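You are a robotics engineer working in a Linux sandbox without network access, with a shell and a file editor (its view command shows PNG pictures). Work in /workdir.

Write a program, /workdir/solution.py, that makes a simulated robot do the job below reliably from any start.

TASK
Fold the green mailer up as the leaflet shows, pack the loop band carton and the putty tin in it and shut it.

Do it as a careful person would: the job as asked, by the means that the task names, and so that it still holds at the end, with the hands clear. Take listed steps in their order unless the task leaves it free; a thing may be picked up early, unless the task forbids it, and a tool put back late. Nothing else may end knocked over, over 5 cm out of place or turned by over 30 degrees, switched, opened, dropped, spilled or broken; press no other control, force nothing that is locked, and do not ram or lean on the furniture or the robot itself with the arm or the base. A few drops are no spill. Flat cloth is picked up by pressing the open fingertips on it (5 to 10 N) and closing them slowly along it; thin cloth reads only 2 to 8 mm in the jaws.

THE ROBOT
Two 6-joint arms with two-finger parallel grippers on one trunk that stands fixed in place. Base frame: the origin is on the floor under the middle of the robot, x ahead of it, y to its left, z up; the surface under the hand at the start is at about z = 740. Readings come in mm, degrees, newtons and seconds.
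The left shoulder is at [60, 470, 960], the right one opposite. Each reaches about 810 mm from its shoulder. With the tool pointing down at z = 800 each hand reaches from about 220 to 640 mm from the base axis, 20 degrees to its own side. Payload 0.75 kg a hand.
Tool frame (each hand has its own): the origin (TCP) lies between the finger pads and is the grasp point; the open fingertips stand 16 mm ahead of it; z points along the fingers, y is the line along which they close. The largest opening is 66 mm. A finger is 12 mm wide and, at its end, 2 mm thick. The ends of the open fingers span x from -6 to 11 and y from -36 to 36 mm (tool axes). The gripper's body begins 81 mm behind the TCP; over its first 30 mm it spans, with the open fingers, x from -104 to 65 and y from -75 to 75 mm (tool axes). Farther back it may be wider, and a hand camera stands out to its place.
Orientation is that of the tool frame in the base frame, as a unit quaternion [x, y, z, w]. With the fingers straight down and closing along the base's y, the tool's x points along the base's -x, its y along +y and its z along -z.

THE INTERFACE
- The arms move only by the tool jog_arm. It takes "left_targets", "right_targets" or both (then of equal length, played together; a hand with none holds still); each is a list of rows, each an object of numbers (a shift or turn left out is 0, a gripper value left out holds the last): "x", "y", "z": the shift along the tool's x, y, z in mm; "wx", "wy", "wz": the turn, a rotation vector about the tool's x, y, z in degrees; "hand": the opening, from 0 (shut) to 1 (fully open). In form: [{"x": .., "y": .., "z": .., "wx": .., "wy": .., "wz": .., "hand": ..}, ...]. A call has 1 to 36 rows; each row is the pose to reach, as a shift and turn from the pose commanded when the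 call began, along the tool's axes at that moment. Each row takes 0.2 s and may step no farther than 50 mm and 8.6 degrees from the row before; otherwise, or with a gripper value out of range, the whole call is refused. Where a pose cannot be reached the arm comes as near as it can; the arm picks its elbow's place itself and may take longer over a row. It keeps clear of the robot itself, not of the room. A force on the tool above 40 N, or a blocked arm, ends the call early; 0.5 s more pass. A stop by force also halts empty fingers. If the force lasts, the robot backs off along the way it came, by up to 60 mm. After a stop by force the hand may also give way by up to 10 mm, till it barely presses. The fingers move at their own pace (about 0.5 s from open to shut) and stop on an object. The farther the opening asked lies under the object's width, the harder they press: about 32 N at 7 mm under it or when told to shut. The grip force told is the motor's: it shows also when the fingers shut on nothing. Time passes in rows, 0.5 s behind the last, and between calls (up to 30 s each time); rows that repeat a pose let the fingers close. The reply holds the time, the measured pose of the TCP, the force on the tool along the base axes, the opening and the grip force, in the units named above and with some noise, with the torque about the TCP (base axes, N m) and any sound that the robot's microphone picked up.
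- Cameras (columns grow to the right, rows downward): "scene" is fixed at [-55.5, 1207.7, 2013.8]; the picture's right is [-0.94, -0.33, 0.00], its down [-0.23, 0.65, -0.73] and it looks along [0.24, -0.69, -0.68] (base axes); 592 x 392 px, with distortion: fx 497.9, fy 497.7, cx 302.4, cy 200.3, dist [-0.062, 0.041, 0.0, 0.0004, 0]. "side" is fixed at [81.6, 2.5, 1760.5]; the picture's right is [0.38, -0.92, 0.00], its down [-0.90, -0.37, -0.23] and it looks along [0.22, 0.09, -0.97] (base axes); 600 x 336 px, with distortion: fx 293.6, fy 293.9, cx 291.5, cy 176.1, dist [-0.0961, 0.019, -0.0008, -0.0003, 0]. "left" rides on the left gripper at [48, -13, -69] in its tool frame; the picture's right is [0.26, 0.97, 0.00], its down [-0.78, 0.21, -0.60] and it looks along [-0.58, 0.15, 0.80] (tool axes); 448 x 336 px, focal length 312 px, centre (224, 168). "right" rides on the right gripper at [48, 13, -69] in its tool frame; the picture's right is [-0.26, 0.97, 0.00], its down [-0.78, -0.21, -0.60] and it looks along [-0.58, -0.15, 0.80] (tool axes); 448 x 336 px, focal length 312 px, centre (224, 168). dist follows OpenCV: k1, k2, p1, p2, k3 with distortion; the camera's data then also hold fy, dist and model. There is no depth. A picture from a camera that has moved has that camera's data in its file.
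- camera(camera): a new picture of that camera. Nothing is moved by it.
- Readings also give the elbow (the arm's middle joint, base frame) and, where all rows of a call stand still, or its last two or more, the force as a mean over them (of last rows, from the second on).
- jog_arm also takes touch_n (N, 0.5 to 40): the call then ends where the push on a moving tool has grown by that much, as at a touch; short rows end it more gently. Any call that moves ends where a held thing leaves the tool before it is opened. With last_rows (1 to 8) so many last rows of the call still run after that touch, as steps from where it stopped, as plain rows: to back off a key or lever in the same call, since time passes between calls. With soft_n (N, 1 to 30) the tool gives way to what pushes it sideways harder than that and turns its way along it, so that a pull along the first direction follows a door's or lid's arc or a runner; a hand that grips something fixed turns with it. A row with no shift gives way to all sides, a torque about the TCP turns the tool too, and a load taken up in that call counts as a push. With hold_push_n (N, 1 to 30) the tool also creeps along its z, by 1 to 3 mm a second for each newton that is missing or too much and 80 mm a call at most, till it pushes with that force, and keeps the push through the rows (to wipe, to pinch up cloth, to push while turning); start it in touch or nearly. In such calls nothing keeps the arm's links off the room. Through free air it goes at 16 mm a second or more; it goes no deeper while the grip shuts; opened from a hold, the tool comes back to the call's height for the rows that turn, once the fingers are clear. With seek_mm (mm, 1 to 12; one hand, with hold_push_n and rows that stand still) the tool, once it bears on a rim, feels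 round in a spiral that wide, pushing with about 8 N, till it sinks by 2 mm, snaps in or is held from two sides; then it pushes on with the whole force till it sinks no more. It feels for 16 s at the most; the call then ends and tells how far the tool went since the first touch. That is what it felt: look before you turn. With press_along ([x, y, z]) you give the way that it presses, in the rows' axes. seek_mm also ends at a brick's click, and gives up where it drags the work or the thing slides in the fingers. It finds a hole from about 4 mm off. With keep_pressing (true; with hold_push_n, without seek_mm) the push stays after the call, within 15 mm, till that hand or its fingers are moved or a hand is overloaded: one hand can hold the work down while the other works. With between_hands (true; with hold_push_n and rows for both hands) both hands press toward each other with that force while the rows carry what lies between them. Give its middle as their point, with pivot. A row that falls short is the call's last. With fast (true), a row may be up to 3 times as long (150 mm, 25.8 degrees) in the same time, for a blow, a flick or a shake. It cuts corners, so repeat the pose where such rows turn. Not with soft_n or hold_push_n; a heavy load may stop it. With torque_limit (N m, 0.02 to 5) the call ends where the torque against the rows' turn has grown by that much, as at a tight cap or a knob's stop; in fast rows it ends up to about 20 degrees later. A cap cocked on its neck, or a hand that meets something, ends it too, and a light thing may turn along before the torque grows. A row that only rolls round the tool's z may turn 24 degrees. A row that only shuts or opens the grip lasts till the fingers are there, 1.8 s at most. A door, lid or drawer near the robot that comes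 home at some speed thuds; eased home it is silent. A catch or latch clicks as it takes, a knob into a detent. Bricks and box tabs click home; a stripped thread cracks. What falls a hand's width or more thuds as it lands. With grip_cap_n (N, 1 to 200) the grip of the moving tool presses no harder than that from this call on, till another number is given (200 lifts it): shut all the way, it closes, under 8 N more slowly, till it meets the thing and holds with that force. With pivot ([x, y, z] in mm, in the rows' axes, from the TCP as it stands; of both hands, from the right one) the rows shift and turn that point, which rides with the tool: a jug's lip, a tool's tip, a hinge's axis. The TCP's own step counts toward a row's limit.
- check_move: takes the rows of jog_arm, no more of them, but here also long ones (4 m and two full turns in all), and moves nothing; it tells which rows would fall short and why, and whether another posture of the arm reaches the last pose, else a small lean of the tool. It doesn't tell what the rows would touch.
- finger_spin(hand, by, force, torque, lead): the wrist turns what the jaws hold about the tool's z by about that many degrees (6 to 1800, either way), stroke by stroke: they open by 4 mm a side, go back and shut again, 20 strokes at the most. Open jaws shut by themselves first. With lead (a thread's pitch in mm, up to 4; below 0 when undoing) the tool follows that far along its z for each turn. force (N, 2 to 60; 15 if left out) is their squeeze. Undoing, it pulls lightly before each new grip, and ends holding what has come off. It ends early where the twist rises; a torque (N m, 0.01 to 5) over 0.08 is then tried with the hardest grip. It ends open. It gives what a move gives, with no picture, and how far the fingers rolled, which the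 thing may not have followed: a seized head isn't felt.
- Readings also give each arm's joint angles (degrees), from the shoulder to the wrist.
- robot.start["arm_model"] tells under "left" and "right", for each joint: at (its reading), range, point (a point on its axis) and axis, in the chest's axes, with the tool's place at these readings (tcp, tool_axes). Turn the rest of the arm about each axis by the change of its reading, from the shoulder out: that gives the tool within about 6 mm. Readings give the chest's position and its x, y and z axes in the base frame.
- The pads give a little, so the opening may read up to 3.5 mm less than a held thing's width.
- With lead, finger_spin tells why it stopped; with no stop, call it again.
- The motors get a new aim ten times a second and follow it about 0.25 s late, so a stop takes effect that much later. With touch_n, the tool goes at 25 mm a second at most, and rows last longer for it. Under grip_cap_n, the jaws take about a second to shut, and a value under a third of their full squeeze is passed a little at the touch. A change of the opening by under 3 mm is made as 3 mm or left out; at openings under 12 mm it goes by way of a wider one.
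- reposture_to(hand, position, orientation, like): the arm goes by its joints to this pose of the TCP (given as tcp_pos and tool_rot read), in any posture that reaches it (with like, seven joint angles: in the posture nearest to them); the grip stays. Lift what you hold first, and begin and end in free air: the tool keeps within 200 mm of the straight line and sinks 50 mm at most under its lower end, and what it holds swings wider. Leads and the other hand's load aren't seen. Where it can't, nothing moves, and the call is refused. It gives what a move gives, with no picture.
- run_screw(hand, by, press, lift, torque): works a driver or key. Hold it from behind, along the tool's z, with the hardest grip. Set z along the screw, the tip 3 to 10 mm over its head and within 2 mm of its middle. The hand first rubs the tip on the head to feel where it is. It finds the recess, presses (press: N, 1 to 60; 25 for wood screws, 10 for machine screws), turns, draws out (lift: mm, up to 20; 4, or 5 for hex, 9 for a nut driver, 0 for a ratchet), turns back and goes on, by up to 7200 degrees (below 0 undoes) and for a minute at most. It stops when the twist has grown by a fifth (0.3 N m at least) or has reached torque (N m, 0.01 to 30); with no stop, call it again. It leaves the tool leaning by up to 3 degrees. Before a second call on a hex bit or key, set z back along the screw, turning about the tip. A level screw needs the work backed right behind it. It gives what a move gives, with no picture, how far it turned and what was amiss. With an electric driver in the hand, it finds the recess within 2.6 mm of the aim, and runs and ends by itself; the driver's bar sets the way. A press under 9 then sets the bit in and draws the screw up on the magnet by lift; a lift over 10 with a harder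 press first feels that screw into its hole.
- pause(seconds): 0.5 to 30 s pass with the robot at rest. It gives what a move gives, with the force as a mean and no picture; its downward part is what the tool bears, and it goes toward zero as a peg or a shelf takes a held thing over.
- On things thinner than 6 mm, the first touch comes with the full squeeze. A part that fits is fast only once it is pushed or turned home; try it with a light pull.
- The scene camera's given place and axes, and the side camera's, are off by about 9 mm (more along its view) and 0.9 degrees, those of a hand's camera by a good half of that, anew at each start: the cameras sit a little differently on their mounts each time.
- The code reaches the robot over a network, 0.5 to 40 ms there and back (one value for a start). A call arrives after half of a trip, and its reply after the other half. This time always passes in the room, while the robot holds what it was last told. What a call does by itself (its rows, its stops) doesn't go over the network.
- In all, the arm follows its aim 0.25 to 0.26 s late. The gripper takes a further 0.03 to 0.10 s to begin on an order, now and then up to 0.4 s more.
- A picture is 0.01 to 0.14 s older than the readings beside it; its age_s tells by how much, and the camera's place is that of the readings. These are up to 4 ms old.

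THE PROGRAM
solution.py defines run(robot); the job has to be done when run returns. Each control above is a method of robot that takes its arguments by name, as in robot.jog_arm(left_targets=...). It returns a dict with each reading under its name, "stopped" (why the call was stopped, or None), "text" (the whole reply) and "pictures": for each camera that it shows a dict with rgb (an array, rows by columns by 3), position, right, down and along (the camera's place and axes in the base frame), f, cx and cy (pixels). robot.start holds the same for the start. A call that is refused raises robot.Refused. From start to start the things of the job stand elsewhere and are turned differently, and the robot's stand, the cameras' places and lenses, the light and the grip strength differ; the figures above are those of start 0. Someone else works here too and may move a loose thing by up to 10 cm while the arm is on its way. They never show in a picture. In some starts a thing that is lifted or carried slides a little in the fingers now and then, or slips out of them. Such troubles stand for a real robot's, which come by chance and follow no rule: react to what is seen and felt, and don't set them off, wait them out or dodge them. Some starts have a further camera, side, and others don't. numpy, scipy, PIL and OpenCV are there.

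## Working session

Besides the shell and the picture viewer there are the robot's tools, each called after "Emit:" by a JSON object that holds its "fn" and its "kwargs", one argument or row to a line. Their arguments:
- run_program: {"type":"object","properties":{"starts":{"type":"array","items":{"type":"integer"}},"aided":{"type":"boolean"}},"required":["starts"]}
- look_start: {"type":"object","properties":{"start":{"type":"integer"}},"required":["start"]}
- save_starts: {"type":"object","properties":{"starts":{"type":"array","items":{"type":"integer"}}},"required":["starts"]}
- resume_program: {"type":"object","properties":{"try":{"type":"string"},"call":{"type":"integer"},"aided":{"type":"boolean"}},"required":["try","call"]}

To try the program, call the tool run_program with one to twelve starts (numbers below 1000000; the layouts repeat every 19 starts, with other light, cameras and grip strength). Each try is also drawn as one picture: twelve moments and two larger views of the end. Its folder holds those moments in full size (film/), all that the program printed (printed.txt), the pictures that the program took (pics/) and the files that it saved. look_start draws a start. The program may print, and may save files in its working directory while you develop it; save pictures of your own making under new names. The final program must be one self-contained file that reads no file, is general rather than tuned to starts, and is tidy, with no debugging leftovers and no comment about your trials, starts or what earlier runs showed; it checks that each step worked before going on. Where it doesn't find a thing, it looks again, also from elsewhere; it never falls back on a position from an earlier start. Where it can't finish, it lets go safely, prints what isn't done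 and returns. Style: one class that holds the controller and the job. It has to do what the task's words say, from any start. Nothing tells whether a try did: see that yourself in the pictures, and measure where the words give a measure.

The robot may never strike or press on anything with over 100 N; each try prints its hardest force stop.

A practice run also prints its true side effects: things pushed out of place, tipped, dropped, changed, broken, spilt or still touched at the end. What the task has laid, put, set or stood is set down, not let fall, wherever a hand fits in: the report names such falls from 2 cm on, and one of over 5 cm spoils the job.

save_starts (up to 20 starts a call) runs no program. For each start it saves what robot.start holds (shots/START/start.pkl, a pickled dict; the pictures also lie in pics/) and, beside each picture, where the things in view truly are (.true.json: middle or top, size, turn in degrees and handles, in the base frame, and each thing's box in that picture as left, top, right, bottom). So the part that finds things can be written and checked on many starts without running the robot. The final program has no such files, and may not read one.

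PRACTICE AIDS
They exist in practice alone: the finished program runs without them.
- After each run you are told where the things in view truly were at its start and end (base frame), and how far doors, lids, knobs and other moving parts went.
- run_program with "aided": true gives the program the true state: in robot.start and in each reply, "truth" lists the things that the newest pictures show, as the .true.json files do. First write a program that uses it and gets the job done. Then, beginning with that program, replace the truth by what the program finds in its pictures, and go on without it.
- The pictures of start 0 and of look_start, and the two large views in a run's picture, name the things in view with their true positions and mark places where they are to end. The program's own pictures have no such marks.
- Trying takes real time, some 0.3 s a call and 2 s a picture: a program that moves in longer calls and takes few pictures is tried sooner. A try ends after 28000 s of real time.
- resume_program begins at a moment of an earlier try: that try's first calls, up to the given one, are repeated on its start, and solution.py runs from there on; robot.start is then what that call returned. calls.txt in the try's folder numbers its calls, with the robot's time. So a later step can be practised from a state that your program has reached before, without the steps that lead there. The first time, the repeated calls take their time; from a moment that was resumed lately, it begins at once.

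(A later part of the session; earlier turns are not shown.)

Emit:
{"fn": "run_program", "kwargs": {
  "starts": [4,5,8,13,15,17,18,3,7,14,21,20],
  "aided": true
}}

```text
start 4: the program ran to its end; ended at 808 s after 361 calls; force stops 0; side effects: none; picture: runs/067_start4/film.png
truly, at the start (base frame, mm): green mailer middle [273.0, 41.0, 741.0], turned -88.0 degrees; loop band carton middle [268.0, 416.0, 749.0], turned 51.0 degrees; green mailer inside top [277.0, 41.0, 743.0], turned -88.0 degrees; putty tin middle [453.0, -277.0, 749.0], turned -178.0 degrees; green mailer right back ear middle [369.0, -78.0, 741.0], turned to 0.0 degrees (shut 90.0, open 0.0); green mailer right wall top middle [279.0, -124.0, 741.0], turned to 0.0 degrees (shut 90.0, open 0.0); green mailer right outer wall middle [278.0, -89.0, 741.0], turned to 0.0 degrees (shut 90.0, open 0.0); green mailer right inner wall middle [280.0, -158.0, 741.0], turned to 0.0 degrees (shut 90.0, open 0.0); green mailer right lid wing middle [462.0, -63.0, 741.0], turned to 0.0 degrees (shut 90.0, open 0.0); green mailer right front ear middle [186.0, -85.0, 741.0], turned to -0.0 degrees (shut 90.0, open 0.0); green mailer left inner wall middle [266.0, 240.0, 741.0], turned to 0.0 degrees (shut 90.0, open 0.0); green mailer left wall top middle [267.0, 206.0, 741.0], turned to 0.0 degrees (shut 90.0, open 0.0); green mailer left back ear middle [360.0, 166.0, 741.0], turned to 0.0 degrees (shut 90.0, open 0.0); green mailer back wall middle [366.0, 44.0, 741.0], turned to -0.0 degrees (shut 90.0, open 0.0); green mailer left outer wall middle [268.0, 171.0, 741.0], turned to 0.0 degrees (shut 90.0, open 0.0); green mailer left lid wing middle [454.0, 158.0, 741.0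], turned to 0.0 degrees (shut 90.0, open 0.0)
truly, at the end (base frame, mm): green mailer middle [417.0, -5.0, 741.0], turned -94.0 degrees; loop band carton middle [427.0, 30.0, 752.0], turned 179.0 degrees; green mailer inside top [421.0, -6.0, 743.0], turned -94.0 degrees; putty tin middle [404.0, -39.0, 752.0], turned 178.0 degrees; thumb nut middle [400.0, 475.0, 747.0], turned 180.0 degrees; thumb nut middle [460.0, 475.0, 747.0], turned 180.0 degrees; thumb nut middle [400.0, 535.0, 747.0], turned 180.0 degrees; thumb nut middle [460.0, 535.0, 747.0], turned 180.0 degrees; cover rail middle [430.0, 604.0, 744.0], turned 0.0 degrees; green mailer right wall top middle [411.0, -100.0, 805.0], turned to 90.4 degrees (shut 90.0, open 0.0); cover rail middle [430.0, 660.0, 744.0], turned 0.0 degrees; green mailer left wall top middle [423.0, 90.0, 805.0], turned to 89.7 degrees (shut 90.0, open 0.0); green mailer right outer wall middle [411.0, -104.0, 773.0], turned to 89.6 degrees (shut 90.0, open 0.0); green mailer right front ear middle [377.0, -98.0, 772.0], turned to 89.5 degrees (shut 90.0, open 0.0); green mailer left front ear middle [389.0, 92.0, 772.0], turned to 89.5 degrees (shut 90.0, open 0.0); green mailer right inner wall middle [411.0, -97.0, 773.0], turned to 89.3 degrees (shut 90.0, open 0.0)
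truly, parts that move: green mailer right back ear turns from 90 (shut) to 0 (open) degrees: 0 at the start, -65.4 to 149.1 on the way, 89.6 at the end; green mailer right wall top turns from 90 (shut) to 0 (open) degrees: 0 at the start, 0 to 95.9 on the way, 90.4 at the end; green mailer right outer wall turns from 90 (shut) to 0 (open) degrees: 0 at the start, -0.1 to 90.4 on the way, 89.6 at the end; green mailer right inner wall turns from 90 (shut) to 0 (open) degrees: 0 at the start, 0 to 111.1 on the way, 89.3 at the end; green mailer right lid wing turns from 90 (shut) to 0 (open) degrees: 0 at the start, 0 to 92.9 on the way, 88.6 at the end; green mailer right front ear turns from 90 (shut) to 0 (open) degrees: -0 at the start, -67.5 to 139.8 on the way, 89.5 at the end; green mailer left inner wall turns from 90 (shut) to 0 (open) degrees: 0 at the start, 0 to 109.8 on the way, 89.6 at the end; green mailer left wall top turns from 90 (shut) to 0 (open) degrees: 0 at the start, -0.1 to 98.4 on the way, 89.7 at the end

start 5: the program ran to its end; ended at 834 s after 381 calls; force stops 0; side effects: none; picture: runs/067_start5/film.png
truly, at the start (base frame, mm): green mailer middle [325.0, 42.0, 741.0], turned -124.0 degrees; loop band carton middle [378.0, 310.0, 749.0], turned 173.0 degrees; green mailer inside top [328.0, 40.0, 743.0], turned -124.0 degrees; putty tin middle [369.0, -231.0, 749.0], turned 46.0 degrees; green mailer left front ear middle [316.0, 194.0, 741.0], turned to -0.0 degrees (shut 90.0, open 0.0); green mailer left wall top middle [416.0, 179.0, 741.0], turned to 0.0 degrees (shut 90.0, open 0.0); green mailer left outer wall middle [396.0, 150.0, 741.0], turned to 0.0 degrees (shut 90.0, open 0.0); green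 mailer left inner wall middle [435.0, 208.0, 741.0], turned to 0.0 degrees (shut 90.0, open 0.0); green mailer left back ear middle [469.0, 93.0, 741.0], turned to 0.0 degrees (shut 90.0, open 0.0); green mailer front wall middle [247.0, 93.0, 741.0], turned to 0.0 degrees (shut 90.0, open 0.0); green mailer right outer wall middle [253.0, -67.0, 741.0], turned to 0.0 degrees (shut 90.0, open 0.0); green mailer right wall top middle [233.0, -96.0, 741.0], turned to 0.0 degrees (shut 90.0, open 0.0); green mailer right back ear middle [333.0, -111.0, 741.0], turned to 0.0 degrees (shut 90.0, open 0.0); green mailer right inner wall middle [214.0, -124.0, 741.0], turned to 0.0 degrees (shut 90.0, open 0.0); green mailer right front ear middle [180.0, -10.0, 741.0], turned to -0.0 degrees (shut 90.0, open 0.0); green mailer back wall middle [402.0, -10.0, 741.0], turned to -0.0 degrees (shut 90.0, open 0.0)
truly, at the end (base frame, mm): green mailer middle [411.0, -6.0, 741.0], turned -91.0 degrees; loop band carton middle [414.0, 33.0, 752.0], turned -1.0 degrees; green mailer inside top [415.0, -6.0, 743.0], turned -91.0 degrees; putty tin middle [402.0, -41.0, 752.0], turned 14.0 degrees; thumb nut middle [450.0, 475.0, 747.0], turned 180.0 degrees; thumb nut middle [450.0, 535.0, 747.0], turned 180.0 degrees; thumb nut middle [510.0, 475.0, 747.0], turned 180.0 degrees; thumb nut middle [510.0, 535.0, 747.0], turned 180.0 degrees; cover rail middle [480.0, 604.0, 744.0], turned 0.0 degrees; green mailer right wall top middle [409.0, -101.0, 805.0], turned to 90.3 degrees (shut 90.0, open 0.0); green mailer left wall top middle [413.0, 89.0, 805.0], turned to 89.1 degrees (shut 90.0, open 0.0); green mailer right outer wall middle [409.0, -104.0, 773.0], turned to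 89.6 degrees (shut 90.0, open 0.0); green mailer right front ear middle [375.0, -100.0, 772.0], turned to 89.5 degrees (shut 90.0, open 0.0); green mailer right inner wall middle [409.0, -97.0, 773.0], turned to 89.1 degrees (shut 90.0, open 0.0); green mailer right lid wing middle [410.0, -93.0, 779.0], turned to 89.0 degrees (shut 90.0, open 0.0); cover rail middle [480.0, 660.0, 744.0], turned 0.0 degrees
truly, parts that move: green mailer left front ear turns from 90 (shut) to 0 (open) degrees: -0 at the start, -69.5 to 141.7 on the way, 89.5 at the end; green mailer left wall top turns from 90 (shut) to 0 (open) degrees: 0 at the start, -0.1 to 93.1 on the way, 89.1 at the end; green mailer left outer wall turns from 90 (shut) to 0 (open) degrees: 0 at the start, 0 to 90.4 on the way, 89.6 at the end; green mailer left inner wall turns from 90 (shut) to 0 (open) degrees: 0 at the start, -0.1 to 111 on the way, 90.3 at the end; green mailer left back ear turns from 90 (shut) to 0 (open) degrees: 0 at the start, -59.2 to 142.6 on the way, 89.6 at the end; green mailer front wall turns from 90 (shut) to 0 (open) degrees: 0 at the start, 0 to 158.3 on the way, 89.3 at the end; green mailer right outer wall turns from 90 (shut) to 0 (open) degrees: 0 at the start, -0.1 to 90.4 on the way, 89.6 at the end; green mailer right wall top turns from 90 (shut) to 0 (open) degrees: 0 at the start, 0 to 98 on the way, 90.3 at the end

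start 8: the program ran to its end; ended at 806 s after 361 calls; force stops 0; side effects: none; picture: runs/067_start8/film.png
truly, at the start (base frame, mm): green mailer middle [327.0, 32.0, 741.0], turned -64.0 degrees; loop band carton middle [442.0, 305.0, 749.0], turned 152.0 degrees; green mailer inside top [330.0, 34.0, 743.0], turned -64.0 degrees; putty tin middle [386.0, -280.0, 749.0], turned 50.0 degrees; green mailer left back ear middle [355.0, 182.0, 741.0], turned to 0.0 degrees (shut 90.0, open 0.0); green mailer left lid wing middle [445.0, 213.0, 741.0], turned to 0.0 degrees (shut 90.0, open 0.0); green mailer back wall middle [410.0, 73.0, 741.0], turned to -0.0 degrees (shut 90.0, open 0.0); green mailer left outer wall middle [270.0, 149.0, 741.0], turned to 0.0 degrees (shut 90.0, open 0.0); green mailer left wall top middle [254.0, 181.0, 741.0], turned to 0.0 degrees (shut 90.0, open 0.0); green mailer lid middle [492.0, 113.0, 741.0], turned to -0.0 degrees (shut 90.0, open 0.0); green mailer right front ear middle [298.0, -118.0, 741.0], turned to -0.0 degrees (shut 90.0, open 0.0); green mailer left inner wall middle [239.0, 211.0, 741.0], turned to 0.0 degrees (shut 90.0, open 0.0); green mailer right wall top middle [399.0, -116.0, 741.0], turned to 0.0 degrees (shut 90.0, open 0.0); green mailer right outer wall middle [383.0, -85.0, 741.0], turned to 0.0 degrees (shut 90.0, open 0.0); green mailer right inner wall middle [414.0, -147.0, 741.0], turned to 0.0 degrees (shut 90.0, open 0.0); green mailer tuck flap middle [571.0, 151.0, 741.0], turned to -0.0 degrees (shut 90.0, open 0.0)
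truly, at the end (base frame, mm): green mailer middle [409.0, -10.0, 741.0], turned -89.0 degrees; loop band carton middle [410.0, 26.0, 752.0], turned 1.0 degrees; green mailer inside top [413.0, -10.0, 743.0], turned -89.0 degrees; putty tin middle [399.0, -44.0, 752.0], turned 81.0 degrees; thumb nut middle [450.0, 425.0, 747.0], turned 180.0 degrees; thumb nut middle [450.0, 485.0, 747.0], turned 180.0 degrees; thumb nut middle [510.0, 425.0, 747.0], turned 180.0 degrees; thumb nut middle [510.0, 485.0, 747.0], turned 180.0 degrees; cover rail middle [480.0, 554.0, 744.0], turned 0.0 degrees; cover rail middle [480.0, 610.0, 744.0], turned 0.0 degrees; green mailer right wall top middle [411.0, -105.0, 805.0], turned to 89.7 degrees (shut 90.0, open 0.0); green mailer left wall top middle [408.0, 85.0, 805.0], turned to 90.2 degrees (shut 90.0, open 0.0); green mailer right front ear middle [376.0, -106.0, 772.0], turned to 89.5 degrees (shut 90.0, open 0.0); green mailer right outer wall middle [411.0, -108.0, 773.0], turned to 89.6 degrees (shut 90.0, open 0.0); green mailer right inner wall middle [411.0, -101.0, 774.0], turned to 89.7 degrees (shut 90.0, open 0.0); green mailer right lid wing middle [411.0, -97.0, 779.0], turned to 88.9 degrees (shut 90.0, open 0.0)
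truly, parts that move: green mailer left back ear turns from 90 (shut) to 0 (open) degrees: 0 at the start, -63.3 to 144.3 on the way, 89.6 at the end; green mailer left lid wing turns from 90 (shut) to 0 (open) degrees: 0 at the start, -28.5 to 93.6 on the way, 89 at the end; green mailer back wall turns from 90 (shut) to 0 (open) degrees: -0 at the start, -0 to 157.6 on the way, 91.1 at the end; green mailer left outer wall turns from 90 (shut) to 0 (open) degrees: 0 at the start, 0 to 90.4 on the way, 89.6 at the end; green mailer left wall top turns from 90 (shut) to 0 (open) degrees: 0 at the start, -0.1 to 98.2 on the way, 90.2 at the end; green mailer lid turns from 90 (shut) to 0 (open) degrees: -0 at the start, -2.9 to 91.1 on the way, 91.1 at the end; green mailer right front ear turns from 90 (shut) to 0 (open) degrees: -0 at the start, -66.9 to 140 on the way, 89.5 at the end; green mailer left inner wall turns from 90 (shut) to 0 (open) degrees: 0 at the start, 0 to 110.6 on the way, 89.1 at the end

start 13: the program ran to its end; ended at 849 s after 391 calls; force stops 0; side effects: none; picture: runs/067_start13/film.png
truly, at the start (base frame, mm): green mailer middle [306.0, 11.0, 741.0], turned -74.0 degrees; loop band carton middle [222.0, 337.0, 749.0], turned -33.0 degrees; green mailer inside top [310.0, 12.0, 743.0], turned -74.0 degrees; putty tin middle [533.0, -242.0, 749.0], turned -162.0 degrees; green mailer left wall top middle [260.0, 170.0, 741.0], turned to 0.0 degrees (shut 90.0, open 0.0); green mailer left outer wall middle [269.0, 136.0, 741.0], turned to 0.0 degrees (shut 90.0, open 0.0); green mailer left back ear middle [360.0, 154.0, 741.0], turned to 0.0 degrees (shut 90.0, open 0.0); green mailer left inner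 wall middle [250.0, 202.0, 741.0], turned to 0.0 degrees (shut 90.0, open 0.0); green mailer left front ear middle [184.0, 103.0, 741.0], turned to -0.0 degrees (shut 90.0, open 0.0); green mailer left lid wing middle [453.0, 169.0, 741.0], turned to 0.0 degrees (shut 90.0, open 0.0); green mailer back wall middle [395.0, 37.0, 741.0], turned to -0.0 degrees (shut 90.0, open 0.0); green mailer front wall middle [217.0, -15.0, 741.0], turned to 0.0 degrees (shut 90.0, open 0.0); green mailer lid middle [483.0, 63.0, 741.0], turned to -0.0 degrees (shut 90.0, open 0.0); green mailer tuck flap middle [567.0, 87.0, 741.0], turned to -0.0 degrees (shut 90.0, open 0.0); green mailer right back ear middle [428.0, -81.0, 741.0], turned to 0.0 degrees (shut 90.0, open 0.0); green mailer right outer wall middle [342.0, -114.0, 741.0], turned to 0.0 degrees (shut 90.0, open 0.0)
truly, at the end (base frame, mm): green mailer middle [408.0, -2.0, 741.0], turned -90.0 degrees; loop band carton middle [411.0, 35.0, 752.0], turned -180.0 degrees; green mailer inside top [412.0, -2.0, 743.0], turned -90.0 degrees; putty tin middle [397.0, -36.0, 752.0], turned -135.0 degrees; thumb nut middle [400.0, 475.0, 747.0], turned 180.0 degrees; thumb nut middle [460.0, 475.0, 747.0], turned 180.0 degrees; thumb nut middle [460.0, 535.0, 747.0], turned 180.0 degrees; cover rail middle [430.0, 604.0, 744.0], turned 0.0 degrees; green mailer right wall top middle [408.0, -97.0, 805.0], turned to 89.9 degrees (shut 90.0, open 0.0); cover rail middle [430.0, 660.0, 744.0], turned 0.0 degrees; green mailer left wall top middle [409.0, 93.0, 805.0], turned to 89.5 degrees (shut 90.0, open 0.0); green mailer right front ear middle [373.0, -97.0, 772.0], turned to 89.5 degrees (shut 90.0, open 0.0);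 green mailer right outer wall middle [408.0, -100.0, 773.0], turned to 89.6 degrees (shut 90.0, open 0.0); green mailer right inner wall middle [408.0, -93.0, 774.0], turned to 89.5 degrees (shut 90.0, open 0.0); green mailer right lid wing middle [408.0, -89.0, 779.0], turned to 89.0 degrees (shut 90.0, open 0.0); green mailer left front ear middle [375.0, 94.0, 772.0], turned to 89.5 degrees (shut 90.0, open 0.0)
truly, parts that move: green mailer left wall top turns from 90 (shut) to 0 (open) degrees: 0 at the start, -0.1 to 92.9 on the way, 89.5 at the end; green mailer left outer wall turns from 90 (shut) to 0 (open) degrees: 0 at the start, -0.1 to 90.4 on the way, 89.6 at the end; green mailer left back ear turns from 90 (shut) to 0 (open) degrees: 0 at the start, -62.9 to 142.6 on the way, 89.6 at the end; green mailer left inner wall turns from 90 (shut) to 0 (open) degrees: 0 at the start, -0.1 to 110.7 on the way, 89.8 at the end; green mailer left front ear turns from 90 (shut) to 0 (open) degrees: -0 at the start, -41.7 to 142.4 on the way, 89.5 at the end; green mailer left lid wing turns from 90 (shut) to 0 (open) degrees: 0 at the start, -28.7 to 93.8 on the way, 89 at the end; green mailer back wall turns from 90 (shut) to 0 (open) degrees: -0 at the start, -0 to 157.5 on the way, 91 at the end; green mailer front wall turns from 90 (shut) to 0 (open) degrees: 0 at the start, 0 to 150.2 on the way, 89.2 at the end

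start 15: the program ran to its end; ended at 744 s after 359 calls; force stops 0; side effects: none; picture: runs/067_start15/film.png
truly, at the start (base frame, mm): green mailer middle [256.0, 21.0, 741.0], turned -109.0 degrees; loop band carton middle [217.0, 363.0, 749.0], turned -98.0 degrees; green mailer inside top [260.0, 20.0, 743.0], turned -109.0 degrees; putty tin middle [345.0, -275.0, 749.0], turned -106.0 degrees; green mailer right lid wing middle [396.0, -143.0, 741.0], turned to 0.0 degrees (shut 90.0, open 0.0); green mailer right back ear middle [303.0, -124.0, 741.0], turned to 0.0 degrees (shut 90.0, open 0.0); green mailer lid middle [431.0, -38.0, 741.0], turned to -0.0 degrees (shut 90.0, open 0.0); green mailer back wall middle [344.0, -9.0, 741.0], turned to -0.0 degrees (shut 90.0, open 0.0); green mailer tuck flap middle [514.0, -66.0, 741.0], turned to -0.0 degrees (shut 90.0, open 0.0); green mailer right outer wall middle [214.0, -102.0, 741.0], turned to 0.0 degrees (shut 90.0, open 0.0); green mailer right wall top middle [203.0, -135.0, 741.0], turned to 0.0 degrees (shut 90.0, open 0.0); green mailer right inner wall middle [192.0, -167.0, 741.0], turned to 0.0 degrees (shut 90.0, open 0.0); green mailer left outer wall middle [298.0, 144.0, 741.0], turned to 0.0 degrees (shut 90.0, open 0.0); green mailer left lid wing middle [467.0, 66.0, 741.0], turned to 0.0 degrees (shut 90.0, open 0.0); green mailer left wall top middle [309.0, 177.0, 741.0], turned to 0.0 degrees (shut 90.0, open 0.0); green mailer left inner wall middle [320.0, 210.0, 741.0], turned to 0.0 degrees (shut 90.0, open 0.0)
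truly, at the end (base frame, mm): green mailer middle [400.0, -5.0, 741.0], turned -89.0 degrees; loop band carton middle [217.0, 363.0, 749.0], turned -98.0 degrees; green mailer inside top [404.0, -5.0, 743.0], turned -89.0 degrees; putty tin middle [590.0, -261.0, 749.0], turned -106.0 degrees; thumb nut middle [400.0, 425.0, 747.0], turned 180.0 degrees; thumb nut middle [400.0, 485.0, 747.0], turned 180.0 degrees; thumb nut middle [460.0, 425.0, 747.0], turned 180.0 degrees; thumb nut middle [460.0, 485.0, 747.0], turned 180.0 degrees; cover rail middle [430.0, 554.0, 744.0], turned 0.0 degrees; green mailer right lid wing middle [465.0, -115.0, 865.0], turned to 0.9 degrees (shut 90.0, open 0.0); cover rail middle [430.0, 610.0, 744.0], turned 0.0 degrees; green mailer left lid wing middle [464.0, 106.0, 865.0], turned to -1.9 degrees (shut 90.0, open 0.0); green mailer right wall top middle [401.0, -100.0, 805.0], turned to 90.1 degrees (shut 90.0, open 0.0); green mailer left wall top middle [399.0, 90.0, 804.0], turned to 90.5 degrees (shut 90.0, open 0.0); green mailer right outer wall middle [401.0, -103.0, 773.0], turned to 89.6 degrees (shut 90.0, open 0.0); green mailer right inner wall middle [401.0, -96.0, 773.0], turned to 89.2 degrees (shut 90.0, open 0.0)
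truly, parts that move: green mailer right lid wing turns from 90 (shut) to 0 (open) degrees: 0 at the start, 0 to 1.4 on the way, 0.9 at the end; green mailer right back ear turns from 90 (shut) to 0 (open) degrees: 0 at the start, -68.2 to 148.5 on the way, 89.5 at the end; green mailer lid turns from 90 (shut) to 0 (open) degrees: -0 at the start, -4.7 to 12.7 on the way, -0.5 at the end; green mailer back wall turns from 90 (shut) to 0 (open) degrees: -0 at the start, -0 to 159.1 on the way, 89 at the end; green mailer tuck flap turns from 90 (shut) to 0 (open) degrees: -0 at the start, -0 to 0.1 on the way, 0.1 at the end; green mailer right outer wall turns from 90 (shut) to 0 (open) degrees: 0 at the start, -0.1 to 90.4 on the way, 89.6 at the end; green mailer right wall top turns from 90 (shut) to 0 (open) degrees: 0 at the start, 0 to 98 on the way, 90.1 at the end; green mailer right inner wall turns from 90 (shut) to 0 (open) degrees: 0 at the start, -0.1 to 111.1 on the way, 89.2 at the end

start 17: the program ran to its end; ended at 839 s after 388 calls; force stops 0; side effects: none; picture: runs/067_start17/film.png
truly, at the start (base frame, mm): green mailer middle [337.0, 22.0, 741.0], turned -129.0 degrees; loop band carton middle [335.0, 343.0, 749.0], turned -140.0 degrees; green mailer inside top [341.0, 20.0, 743.0], turned -129.0 degrees; putty tin middle [423.0, -277.0, 749.0], turned -29.0 degrees; green mailer left front ear middle [343.0, 175.0, 741.0], turned to -0.0 degrees (shut 90.0, open 0.0); green mailer front wall middle [265.0, 80.0, 741.0], turned to 0.0 degrees (shut 90.0, open 0.0); green mailer right outer wall middle [256.0, -79.0, 741.0], turned to 0.0 degrees (shut 90.0, open 0.0); green mailer left outer wall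 middle [419.0, 124.0, 741.0], turned to 0.0 degrees (shut 90.0, open 0.0); green mailer right wall top middle [234.0, -106.0, 741.0], turned to 0.0 degrees (shut 90.0, open 0.0); green mailer right inner wall middle [213.0, -133.0, 741.0], turned to 0.0 degrees (shut 90.0, open 0.0); green mailer right back ear middle [332.0, -131.0, 741.0], turned to 0.0 degrees (shut 90.0, open 0.0); green mailer left wall top middle [441.0, 151.0, 741.0], turned to 0.0 degrees (shut 90.0, open 0.0); green mailer left inner wall middle [462.0, 177.0, 741.0], turned to 0.0 degrees (shut 90.0, open 0.0); green mailer right front ear middle [189.0, -16.0, 741.0], turned to -0.0 degrees (shut 90.0, open 0.0); green mailer back wall middle [410.0, -36.0, 741.0], turned to -0.0 degrees (shut 90.0, open 0.0); green mailer left back ear middle [486.0, 60.0, 741.0], turned to 0.0 degrees (shut 90.0, open 0.0)
truly, at the end (base frame, mm): green mailer middle [405.0, -5.0, 741.0], turned -91.0 degrees; loop band carton middle [407.0, 31.0, 752.0], turned -1.0 degrees; green mailer inside top [409.0, -5.0, 743.0], turned -91.0 degrees; putty tin middle [395.0, -40.0, 752.0], turned -1.0 degrees; thumb nut middle [450.0, 475.0, 747.0], turned 180.0 degrees; thumb nut middle [450.0, 535.0, 747.0], turned 180.0 degrees; thumb nut middle [510.0, 475.0, 747.0], turned 180.0 degrees; thumb nut middle [510.0, 535.0, 747.0], turned 180.0 degrees; cover rail middle [480.0, 604.0, 744.0], turned 0.0 degrees; green mailer right wall top middle [404.0, -101.0, 805.0], turned to 89.6 degrees (shut 90.0, open 0.0); green mailer left wall top middle [406.0, 90.0, 805.0], turned to 90.4 degrees (shut 90.0, open 0.0); green mailer right front ear middle [369.0, -100.0, 772.0], turned to 89.5 degrees (shut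 90.0, open 0.0); green mailer right outer wall middle [404.0, -104.0, 773.0], turned to 89.6 degrees (shut 90.0, open 0.0); green mailer right inner wall middle [404.0, -97.0, 774.0], turned to 89.7 degrees (shut 90.0, open 0.0); green mailer right lid wing middle [404.0, -93.0, 779.0], turned to 89.0 degrees (shut 90.0, open 0.0); cover rail middle [480.0, 660.0, 744.0], turned 0.0 degrees
truly, parts that move: green mailer left front ear turns from 90 (shut) to 0 (open) degrees: -0 at the start, -68.3 to 141 on the way, 89.5 at the end; green mailer front wall turns from 90 (shut) to 0 (open) degrees: 0 at the start, 0 to 157.9 on the way, 89.3 at the end; green mailer right outer wall turns from 90 (shut) to 0 (open) degrees: 0 at the start, -0.1 to 90.4 on the way, 89.6 at the end; green mailer left outer wall turns from 90 (shut) to 0 (open) degrees: 0 at the start, 0 to 90.4 on the way, 89.6 at the end; green mailer right wall top turns from 90 (shut) to 0 (open) degrees: 0 at the start, 0 to 98.2 on the way, 89.6 at the end; green mailer right inner wall turns from 90 (shut) to 0 (open) degrees: 0 at the start, 0 to 111.1 on the way, 89.7 at the end; green mailer right back ear turns from 90 (shut) to 0 (open) degrees: 0 at the start, -68.5 to 147.8 on the way, 89.6 at the end; green mailer left wall top turns from 90 (shut) to 0 (open) degrees: 0 at the start, 0 to 98.4 on the way, 90.4 at the end

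start 18: the program ran to its end; ended at 865 s after 412 calls; force stops 0; side effects: none; picture: runs/067_start18/film.png
truly, at the start (base frame, mm): green mailer middle [324.0, -86.0, 741.0], turned -78.0 degrees; loop band carton middle [348.0, 343.0, 749.0], turned 99.0 degrees; green mailer inside top [327.0, -85.0, 743.0], turned -78.0 degrees; putty tin middle [562.0, -261.0, 749.0], turned -169.0 degrees; green mailer left inner wall middle [282.0, 109.0, 741.0], turned to 0.0 degrees (shut 90.0, open 0.0); green mailer left wall top middle [289.0, 76.0, 741.0], turned to 0.0 degrees (shut 90.0, open 0.0); green mailer right outer wall middle [350.0, -213.0, 741.0], turned to 0.0 degrees (shut 90.0, open 0.0); green mailer left outer wall middle [297.0, 42.0, 741.0], turned to 0.0 degrees (shut 90.0, open 0.0); green mailer left back ear middle [388.0, 53.0, 741.0], turned to 0.0 degrees (shut 90.0, open 0.0); green mailer front wall middle [233.0, -105.0, 741.0], turned to 0.0 degrees (shut 90.0, open 0.0); green mailer right front ear middle [259.0, -224.0, 741.0], turned to -0.0 degrees (shut 90.0, open 0.0); green mailer back wall middle [415.0, -66.0, 741.0], turned to -0.0 degrees (shut 90.0, open 0.0); green mailer right wall top middle [358.0, -247.0, 741.0], turned to 0.0 degrees (shut 90.0, open 0.0); green mailer right back ear middle [439.0, -186.0, 741.0], turned to 0.0 degrees (shut 90.0, open 0.0); green mailer right inner wall middle [365.0, -280.0, 741.0], turned to 0.0 degrees (shut 90.0, open 0.0); green mailer left front ear middle [209.0, 15.0, 741.0], turned to -0.0 degrees (shut 90.0, open 0.0)
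truly, at the end (base frame, mm): green mailer middle [422.0, -8.0, 741.0], turned -93.0 degrees; loop band carton middle [432.0, 29.0, 752.0], turned 179.0 degrees; green mailer inside top [426.0, -8.0, 743.0], turned -93.0 degrees; putty tin middle [408.0, -41.0, 752.0], turned -173.0 degrees; thumb nut middle [450.0, 375.0, 747.0], turned 180.0 degrees; thumb nut middle [450.0, 435.0, 747.0], turned 180.0 degrees; thumb nut middle [510.0, 375.0, 747.0], turned 180.0 degrees; thumb nut middle [510.0, 435.0, 747.0], turned 180.0 degrees; cover rail middle [480.0, 504.0, 744.0], turned 0.0 degrees; cover rail middle [480.0, 560.0, 744.0], turned 0.0 degrees; green mailer right wall top middle [416.0, -103.0, 804.0], turned to 91.2 degrees (shut 90.0, open 0.0); green mailer left wall top middle [427.0, 87.0, 805.0], turned to 88.3 degrees (shut 90.0, open 0.0); green mailer right front ear middle [382.0, -101.0, 772.0], turned to 89.5 degrees (shut 90.0, open 0.0); green mailer right outer wall middle [416.0, -106.0, 773.0], turned to 89.6 degrees (shut 90.0, open 0.0); green mailer right inner wall middle [416.0, -99.0, 773.0], turned to 88.5 degrees (shut 90.0, open 0.0); green mailer right lid wing middle [417.0, -95.0, 779.0], turned to 88.6 degrees (shut 90.0, open 0.0)
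truly, parts that move: green mailer left inner wall turns from 90 (shut) to 0 (open) degrees: 0 at the start, 0 to 110.8 on the way, 91.1 at the end; green mailer left wall top turns from 90 (shut) to 0 (open) degrees: 0 at the start, 0 to 94.9 on the way, 88.3 at the end; green mailer right outer wall turns from 90 (shut) to 0 (open) degrees: 0 at the start, -0.1 to 90.4 on the way, 89.6 at the end; green mailer left outer wall turns from 90 (shut) to 0 (open) degrees: 0 at the start, -0.2 to 90.4 on the way, 89.6 at the end; green mailer left back ear turns from 90 (shut) to 0 (open) degrees: 0 at the start, -66.8 to 142.9 on the way, 89.6 at the end; green mailer front wall turns from 90 (shut) to 0 (open) degrees: 0 at the start, 0 to 151.9 on the way, 89.3 at the end; green mailer right front ear turns from 90 (shut) to 0 (open) degrees: -0 at the start, -48.2 to 140.3 on the way, 89.5 at the end; green mailer back wall turns from 90 (shut) to 0 (open) degrees: -0 at the start, -0 to 158.7 on the way, 90.7 at the end

start 3: the program ran to its end; ended at 847 s after 389 calls; force stops 0; side effects: none; picture: runs/067_start3/film.png
truly, at the start (base frame, mm): green mailer middle [319.0, 31.0, 741.0], turned -70.0 degrees; loop band carton middle [475.0, 318.0, 749.0], turned -75.0 degrees; green mailer inside top [323.0, 32.0, 743.0], turned -70.0 degrees; putty tin middle [238.0, -265.0, 749.0], turned -142.0 degrees; green mailer right front ear middle [274.0, -115.0, 741.0], turned to -0.0 degrees (shut 90.0, open 0.0); green mailer front wall middle [232.0, -1.0, 741.0], turned to 0.0 degrees (shut 90.0, open 0.0); green mailer right outer wall middle [363.0, -91.0, 741.0], turned to 0.0 degrees (shut 90.0, open 0.0); green mailer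 right wall top middle [375.0, -124.0, 741.0], turned to 0.0 degrees (shut 90.0, open 0.0); green mailer right inner wall middle [387.0, -156.0, 741.0], turned to 0.0 degrees (shut 90.0, open 0.0); green mailer right back ear middle [447.0, -53.0, 741.0], turned to 0.0 degrees (shut 90.0, open 0.0); green mailer back wall middle [406.0, 63.0, 741.0], turned to -0.0 degrees (shut 90.0, open 0.0); green mailer left outer wall middle [274.0, 153.0, 741.0], turned to 0.0 degrees (shut 90.0, open 0.0); green mailer left back ear middle [363.0, 177.0, 741.0], turned to 0.0 degrees (shut 90.0, open 0.0); green mailer left wall top middle [262.0, 186.0, 741.0], turned to 0.0 degrees (shut 90.0, open 0.0); green mailer left front ear middle [191.0, 115.0, 741.0], turned to -0.0 degrees (shut 90.0, open 0.0); green mailer left inner wall middle [251.0, 218.0, 741.0], turned to 0.0 degrees (shut 90.0, open 0.0)
truly, at the end (base frame, mm): green mailer middle [399.0, -8.0, 741.0], turned -91.0 degrees; loop band carton middle [401.0, 27.0, 752.0], turned -1.0 degrees; green mailer inside top [403.0, -9.0, 743.0], turned -91.0 degrees; putty tin middle [388.0, -43.0, 752.0], turned 126.0 degrees; thumb nut middle [400.0, 475.0, 747.0], turned 180.0 degrees; thumb nut middle [460.0, 475.0, 747.0], turned 180.0 degrees; thumb nut middle [400.0, 535.0, 747.0], turned 180.0 degrees; thumb nut middle [460.0, 535.0, 747.0], turned 180.0 degrees; cover rail middle [430.0, 604.0, 744.0], turned 0.0 degrees; green mailer right wall top middle [398.0, -104.0, 804.0], turned to 93.0 degrees (shut 90.0, open 0.0); cover rail middle [430.0, 660.0, 744.0], turned 0.0 degrees; green mailer left wall top middle [400.0, 87.0, 805.0], turned to 88.8 degrees (shut 90.0, open 0.0); green mailer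 right front ear middle [364.0, -103.0, 772.0], turned to 89.5 degrees (shut 90.0, open 0.0); green mailer right outer wall middle [398.0, -107.0, 773.0], turned to 89.6 degrees (shut 90.0, open 0.0); green mailer right lid wing middle [398.0, -96.0, 779.0], turned to 89.0 degrees (shut 90.0, open 0.0); green mailer right inner wall middle [398.0, -100.0, 773.0], turned to 86.4 degrees (shut 90.0, open 0.0)
truly, parts that move: green mailer right front ear turns from 90 (shut) to 0 (open) degrees: -0 at the start, -65.8 to 140.1 on the way, 89.5 at the end; green mailer front wall turns from 90 (shut) to 0 (open) degrees: 0 at the start, 0 to 157.1 on the way, 89.2 at the end; green mailer right outer wall turns from 90 (shut) to 0 (open) degrees: 0 at the start, -0.1 to 90.4 on the way, 89.6 at the end; green mailer right wall top turns from 90 (shut) to 0 (open) degrees: 0 at the start, 0 to 98.4 on the way, 93 at the end; green mailer right inner wall turns from 90 (shut) to 0 (open) degrees: 0 at the start, 0 to 109.2 on the way, 86.4 at the end; green mailer right back ear turns from 90 (shut) to 0 (open) degrees: 0 at the start, -60.9 to 148.9 on the way, 89.6 at the end; green mailer back wall turns from 90 (shut) to 0 (open) degrees: -0 at the start, -0 to 156.8 on the way, 91.1 at the end; green mailer left outer wall turns from 90 (shut) to 0 (open) degrees: 0 at the start, -0.1 to 90.4 on the way, 89.6 at the end

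start 7: the program ran to its end; ended at 892 s after 418 calls; force stops 1, the hardest at 40 N; side effects: none; picture: runs/067_start7/film.png
truly, at the start (base frame, mm): green mailer middle [256.0, 30.0, 741.0], turned -66.0 degrees; loop band carton middle [318.0, 348.0, 749.0], turned 154.0 degrees; green mailer inside top [260.0, 31.0, 743.0], turned -66.0 degrees; putty tin middle [349.0, -255.0, 749.0], turned 149.0 degrees; green mailer right wall top middle [324.0, -121.0, 741.0], turned to 0.0 degrees (shut 90.0, open 0.0); green mailer right outer wall middle [310.0, -89.0, 741.0], turned to 0.0 degrees (shut 90.0, open 0.0); green mailer right inner wall middle [338.0, -152.0, 741.0], turned to 0.0 degrees (shut 90.0, open 0.0); green mailer right back ear middle [390.0, -44.0, 741.0], turned to 0.0 degrees (shut 90.0, open 0.0); green mailer right front ear middle [223.0, -120.0, 741.0], turned to -0.0 degrees (shut 90.0, open 0.0); green mailer back wall middle [341.0, 68.0, 741.0], turned to -0.0 degrees (shut 90.0, open 0.0); green mailer right lid wing middle [470.0, 5.0, 741.0], turned to 0.0 degrees (shut 90.0, open 0.0); green mailer front wall middle [172.0, -8.0, 741.0], turned to 0.0 degrees (shut 90.0, open 0.0); green mailer left outer wall middle [203.0, 148.0, 741.0], turned to 0.0 degrees (shut 90.0, open 0.0); green mailer left back ear middle [289.0, 179.0, 741.0], turned to 0.0 degrees (shut 90.0, open 0.0); green mailer lid middle [424.0, 106.0, 741.0], turned to -0.0 degrees (shut 90.0, open 0.0); green mailer left wall top middle [188.0, 180.0, 741.0], turned to 0.0 degrees (shut 90.0, open 0.0)
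truly, at the end (base frame, mm): green mailer middle [400.0, -11.0, 741.0], turned -92.0 degrees; loop band carton middle [401.0, 26.0, 752.0], turned -2.0 degrees; green mailer inside top [404.0, -11.0, 743.0], turned -92.0 degrees; putty tin middle [387.0, -44.0, 752.0], turned 172.0 degrees; thumb nut middle [400.0, 425.0, 747.0], turned 180.0 degrees; thumb nut middle [400.0, 485.0, 747.0], turned 180.0 degrees; thumb nut middle [460.0, 425.0, 747.0], turned 180.0 degrees; thumb nut middle [460.0, 485.0, 747.0], turned 180.0 degrees; cover rail middle [430.0, 554.0, 744.0], turned 0.0 degrees; cover rail middle [430.0, 610.0, 744.0], turned 0.0 degrees; green mailer right wall top middle [396.0, -106.0, 804.0], turned to 90.8 degrees (shut 90.0, open 0.0); green mailer left wall top middle [404.0, 84.0, 805.0], turned to 89.5 degrees (shut 90.0, open 0.0); green mailer right outer wall middle [396.0, -109.0, 773.0], turned to 89.6 degrees (shut 90.0, open 0.0); green mailer right front ear middle [361.0, -105.0, 772.0], turned to 89.5 degrees (shut 90.0, open 0.0); green mailer right inner wall middle [396.0, -103.0, 773.0], turned to 89.0 degrees (shut 90.0, open 0.0); green mailer right lid wing middle [396.0, -99.0, 779.0], turned to 88.5 degrees (shut 90.0, open 0.0)
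truly, parts that move: green mailer right wall top turns from 90 (shut) to 0 (open) degrees: 0 at the start, 0 to 97.8 on the way, 90.8 at the end; green mailer right outer wall turns from 90 (shut) to 0 (open) degrees: 0 at the start, 0 to 90.4 on the way, 89.6 at the end; green mailer right inner wall turns from 90 (shut) to 0 (open) degrees: 0 at the start, 0 to 110.5 on the way, 89 at the end; green mailer right back ear turns from 90 (shut) to 0 (open) degrees: 0 at the start, -66.3 to 148.6 on the way, 89.6 at the end; green mailer right front ear turns from 90 (shut) to 0 (open) degrees: -0 at the start, -70.8 to 141.5 on the way, 89.5 at the end; green mailer back wall turns from 90 (shut) to 0 (open) degrees: -0 at the start, -0 to 158.5 on the way, 91 at the end; green mailer right lid wing turns from 90 (shut) to 0 (open) degrees: 0 at the start, 0 to 92.6 on the way, 88.5 at the end; green mailer front wall turns from 90 (shut) to 0 (open) degrees: 0 at the start, 0 to 158.7 on the way, 89.2 at the end

start 14: the program ran to its end; ended at 761 s after 337 calls; force stops 0; side effects: none; picture: runs/067_start14/film.png
truly, at the start (base frame, mm): green mailer middle [281.0, 88.0, 741.0], turned -109.0 degrees; loop band carton middle [303.0, 402.0, 749.0], turned -133.0 degrees; green mailer inside top [285.0, 87.0, 743.0], turned -109.0 degrees; putty tin middle [317.0, -344.0, 749.0], turned 56.0 degrees; thumb nut middle [460.0, 475.0, 747.0], turned 180.0 degrees; thumb nut middle [400.0, 475.0, 747.0], turned 180.0 degrees; green mailer left inner wall middle [347.0, 277.0, 741.0], turned to 0.0 degrees (shut 90.0, open 0.0); thumb nut middle [460.0, 535.0, 747.0], turned 180.0 degrees; thumb nut middle [400.0, 535.0, 747.0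], turned 180.0 degrees; green mailer left wall top middle [335.0, 244.0, 741.0], turned to 0.0 degrees (shut 90.0, open 0.0); green mailer right back ear middle [328.0, -57.0, 741.0], turned to 0.0 degrees (shut 90.0, open 0.0); green mailer right wall top middle [228.0, -67.0, 741.0], turned to 0.0 degrees (shut 90.0, open 0.0); green mailer right outer wall middle [239.0, -35.0, 741.0], turned to 0.0 degrees (shut 90.0, open 0.0); green mailer right inner wall middle [216.0, -100.0, 741.0], turned to 0.0 degrees (shut 90.0, open 0.0); green mailer left back ear middle [408.0, 174.0, 741.0], turned to 0.0 degrees (shut 90.0, open 0.0); green mailer left outer wall middle [324.0, 211.0, 741.0], turned to 0.0 degrees (shut 90.0, open 0.0)
truly, at the end (base frame, mm): green mailer middle [412.0, -6.0, 741.0], turned -92.0 degrees; loop band carton middle [422.0, 30.0, 752.0], turned 180.0 degrees; green mailer inside top [416.0, -7.0, 743.0], turned -92.0 degrees; putty tin middle [401.0, -41.0, 752.0], turned 84.0 degrees; thumb nut middle [400.0, 475.0, 747.0], turned 180.0 degrees; thumb nut middle [460.0, 475.0, 747.0], turned 180.0 degrees; cover rail middle [430.0, 604.0, 744.0], turned 0.0 degrees; green mailer right wall top middle [409.0, -102.0, 804.0], turned to 90.7 degrees (shut 90.0, open 0.0); green mailer left wall top middle [415.0, 89.0, 805.0], turned to 89.7 degrees (shut 90.0, open 0.0); cover rail middle [430.0, 660.0, 744.0], turned 0.0 degrees; green mailer right outer wall middle [408.0, -105.0, 773.0], turned to 89.6 degrees (shut 90.0, open 0.0); green mailer right inner wall middle [409.0, -98.0, 773.0], turned to 88.7 degrees (shut 90.0, open 0.0); green mailer right lid wing middle [410.0, -94.0, 779.0], turned to 88.9 degrees (shut 90.0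, open 0.0); green mailer left front ear middle [380.0, 90.0, 772.0], turned to 89.5 degrees (shut 90.0, open 0.0); green mailer left outer wall middle [415.0, 92.0, 773.0], turned to 89.6 degrees (shut 90.0, open 0.0); green mailer right back ear middle [442.0, -103.0, 771.0], turned to 89.6 degrees (shut 90.0, open 0.0)
truly, parts that move: green mailer left inner wall turns from 90 (shut) to 0 (open) degrees: 0 at the start, -0.1 to 110.2 on the way, 89.7 at the end; green mailer left wall top turns from 90 (shut) to 0 (open) degrees: 0 at the start, -0.1 to 98.4 on the way, 89.7 at the end; green mailer right back ear turns from 90 (shut) to 0 (open) degrees: 0 at the start, -68.7 to 145.9 on the way, 89.6 at the end; green mailer right wall top turns from 90 (shut) to 0 (open) degrees: 0 at the start, 0 to 98.2 on the way, 90.7 at the end; green mailer right outer wall turns from 90 (shut) to 0 (open) degrees: 0 at the start, -0.1 to 90.4 on the way, 89.6 at the end; green mailer right inner wall turns from 90 (shut) to 0 (open) degrees: 0 at the start, 0 to 110.8 on the way, 88.7 at the end; green mailer left back ear turns from 90 (shut) to 0 (open) degrees: 0 at the start, -68.7 to 146 on the way, 89.6 at the end; green mailer left outer wall turns from 90 (shut) to 0 (open) degrees: 0 at the start, 0 to 90.4 on the way, 89.6 at the end

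start 21: the program ran to its end; ended at 836 s after 379 calls; force stops 0; side effects: none; picture: runs/067_start21/film.png
truly, at the start (base frame, mm): green mailer middle [350.0, 25.0, 741.0], turned -124.0 degrees; loop band carton middle [395.0, 333.0, 749.0], turned 117.0 degrees; green mailer inside top [353.0, 22.0, 743.0], turned -124.0 degrees; putty tin middle [337.0, -236.0, 749.0], turned -42.0 degrees; green mailer left inner wall middle [462.0, 189.0, 741.0], turned to 0.0 degrees (shut 90.0, open 0.0); green mailer left wall top middle [443.0, 161.0, 741.0], turned to 0.0 degrees (shut 90.0, open 0.0); green mailer left front ear middle [343.0, 177.0, 741.0], turned to -0.0 degrees (shut 90.0, open 0.0); green mailer left outer wall middle [423.0, 132.0, 741.0], turned to 0.0 degrees (shut 90.0, open 0.0); thumb nut middle [450.0, 425.0, 747.0], turned 180.0 degrees; green mailer left back ear middle [495.0, 74.0, 741.0], turned to 0.0 degrees (shut 90.0, open 0.0); thumb nut middle [510.0, 425.0, 747.0], turned 180.0 degrees; green mailer right outer wall middle [277.0, -83.0, 741.0], turned to 0.0 degrees (shut 90.0, open 0.0); green mailer right wall top middle [257.0, -112.0, 741.0], turned to 0.0 degrees (shut 90.0, open 0.0); green mailer right inner wall middle [238.0, -140.0, 741.0], turned to 0.0 degrees (shut 90.0, open 0.0); green mailer right back ear middle [357.0, -128.0, 741.0], turned to 0.0 degrees (shut 90.0, open 0.0); green mailer right front ear middle [205.0, -25.0, 741.0], turned to -0.0 degrees (shut 90.0, open 0.0)
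truly, at the end (base frame, mm): green mailer middle [417.0, -4.0, 741.0], turned -93.0 degrees; loop band carton middle [428.0, 30.0, 752.0], turned 178.0 degrees; green mailer inside top [421.0, -4.0, 743.0], turned -93.0 degrees; putty tin middle [406.0, -38.0, 752.0], turned -76.0 degrees; thumb nut middle [450.0, 425.0, 747.0], turned 180.0 degrees; thumb nut middle [450.0, 485.0, 747.0], turned 180.0 degrees; thumb nut middle [510.0, 425.0, 747.0], turned 180.0 degrees; thumb nut middle [510.0, 485.0, 747.0], turned 180.0 degrees; cover rail middle [480.0, 554.0, 744.0], turned 0.0 degrees; cover rail middle [480.0, 610.0, 744.0], turned 0.0 degrees; green mailer right wall top middle [412.0, -99.0, 805.0], turned to 90.1 degrees (shut 90.0, open 0.0); green mailer left wall top middle [423.0, 91.0, 805.0], turned to 90.4 degrees (shut 90.0, open 0.0); green mailer right outer wall middle [411.0, -102.0, 773.0], turned to 89.6 degrees (shut 90.0, open 0.0); green mailer right front ear middle [377.0, -97.0, 772.0], turned to 89.5 degrees (shut 90.0, open 0.0); green mailer right inner wall middle [412.0, -95.0, 773.0], turned to 89.2 degrees (shut 90.0, open 0.0); green mailer right lid wing middle [413.0, -91.0, 779.0], turned to 89.0 degrees (shut 90.0, open 0.0)
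truly, parts that move: green mailer left inner wall turns from 90 (shut) to 0 (open) degrees: 0 at the start, -0.1 to 109.7 on the way, 89 at the end; green mailer left wall top turns from 90 (shut) to 0 (open) degrees: 0 at the start, -0.1 to 93.7 on the way, 90.4 at the end; green mailer left front ear turns from 90 (shut) to 0 (open) degrees: -0 at the start, -60.2 to 141.7 on the way, 89.5 at the end; green mailer left outer wall turns from 90 (shut) to 0 (open) degrees: 0 at the start, 0 to 90.4 on the way, 89.6 at the end; green mailer left back ear turns from 90 (shut) to 0 (open) degrees: 0 at the start, -67.6 to 143.5 on the way, 89.6 at the end; green mailer right outer wall turns from 90 (shut) to 0 (open) degrees: 0 at the start, -0.1 to 90.4 on the way, 89.6 at the end; green mailer right wall top turns from 90 (shut) to 0 (open) degrees: 0 at the start, 0 to 98 on the way, 90.1 at the end; green mailer right inner wall turns from 90 (shut) to 0 (open) degrees: 0 at the start, 0 to 110.7 on the way, 89.2 at the end

start 20: the program ran to its end; ended at 786 s after 352 calls; force stops 0; side effects: none; picture: runs/067_start20/film.png
truly, at the start (base frame, mm): green mailer middle [303.0, 65.0, 741.0], turned -102.0 degrees; loop band carton middle [302.0, 439.0, 749.0], turned 100.0 degrees; green mailer inside top [307.0, 64.0, 743.0], turned -102.0 degrees; putty tin middle [421.0, -266.0, 749.0], turned 132.0 degrees; green mailer left inner wall middle [344.0, 260.0, 741.0], turned to 0.0 degrees (shut 90.0, open 0.0); green mailer left wall top middle [337.0, 226.0, 741.0], turned to 0.0 degrees (shut 90.0, open 0.0); green mailer right outer wall middle [277.0, -63.0, 741.0], turned to 0.0 degrees (shut 90.0, open 0.0);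 green mailer left outer wall middle [330.0, 192.0, 741.0], turned to 0.0 degrees (shut 90.0, open 0.0); green mailer right wall top middle [270.0, -97.0, 741.0], turned to 0.0 degrees (shut 90.0, open 0.0); thumb nut middle [400.0, 425.0, 747.0], turned -180.0 degrees; green mailer right inner wall middle [263.0, -130.0, 741.0], turned to 0.0 degrees (shut 90.0, open 0.0); green mailer right back ear middle [368.0, -74.0, 741.0], turned to 0.0 degrees (shut 90.0, open 0.0); green mailer left back ear middle [418.0, 166.0, 741.0], turned to 0.0 degrees (shut 90.0, open 0.0); green mailer right front ear middle [188.0, -37.0, 741.0], turned to -0.0 degrees (shut 90.0, open 0.0); thumb nut middle [460.0, 425.0, 747.0], turned -180.0 degrees; green mailer left front ear middle [238.0, 203.0, 741.0], turned to -0.0 degrees (shut 90.0, open 0.0)
truly, at the end (base frame, mm): green mailer middle [408.0, -9.0, 741.0], turned -88.0 degrees; loop band carton middle [409.0, 29.0, 752.0], turned 2.0 degrees; green mailer inside top [412.0, -9.0, 743.0], turned -88.0 degrees; putty tin middle [398.0, -44.0, 752.0], turned 165.0 degrees; thumb nut middle [400.0, 425.0, 747.0], turned -180.0 degrees; thumb nut middle [400.0, 485.0, 747.0], turned -180.0 degrees; thumb nut middle [460.0, 425.0, 747.0], turned -180.0 degrees; thumb nut middle [460.0, 485.0, 747.0], turned -180.0 degrees; cover rail middle [430.0, 554.0, 744.0], turned 0.0 degrees; cover rail middle [430.0, 610.0, 744.0], turned 0.0 degrees; green mailer right wall top middle [411.0, -104.0, 804.0], turned to 90.5 degrees (shut 90.0, open 0.0); green mailer right front ear middle [376.0, -105.0, 772.0], turned to 89.5 degrees (shut 90.0, open 0.0); green mailer right outer wall middle [411.0, -107.0, 773.0], turned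 to 89.6 degrees (shut 90.0, open 0.0); green mailer left wall top middle [405.0, 86.0, 805.0], turned to 90.1 degrees (shut 90.0, open 0.0); green mailer right inner wall middle [410.0, -100.0, 773.0], turned to 88.9 degrees (shut 90.0, open 0.0); green mailer right lid wing middle [411.0, -96.0, 779.0], turned to 89.0 degrees (shut 90.0, open 0.0)
truly, parts that move: green mailer left inner wall turns from 90 (shut) to 0 (open) degrees: 0 at the start, -0.1 to 110 on the way, 89.2 at the end; green mailer left wall top turns from 90 (shut) to 0 (open) degrees: 0 at the start, 0 to 92.1 on the way, 90.1 at the end; green mailer right outer wall turns from 90 (shut) to 0 (open) degrees: 0 at the start, -0.1 to 90.4 on the way, 89.6 at the end; green mailer left outer wall turns from 90 (shut) to 0 (open) degrees: 0 at the start, 0 to 90.4 on the way, 89.6 at the end; green mailer right wall top turns from 90 (shut) to 0 (open) degrees: 0 at the start, 0 to 96.5 on the way, 90.5 at the end; green mailer right inner wall turns from 90 (shut) to 0 (open) degrees: 0 at the start, -0.1 to 111.4 on the way, 88.9 at the end; green mailer right back ear turns from 90 (shut) to 0 (open) degrees: 0 at the start, -62.5 to 149.6 on the way, 89.6 at the end; green mailer left back ear turns from 90 (shut) to 0 (open) degrees: 0 at the start, -62.5 to 145.8 on the way, 89.6 at the end
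```

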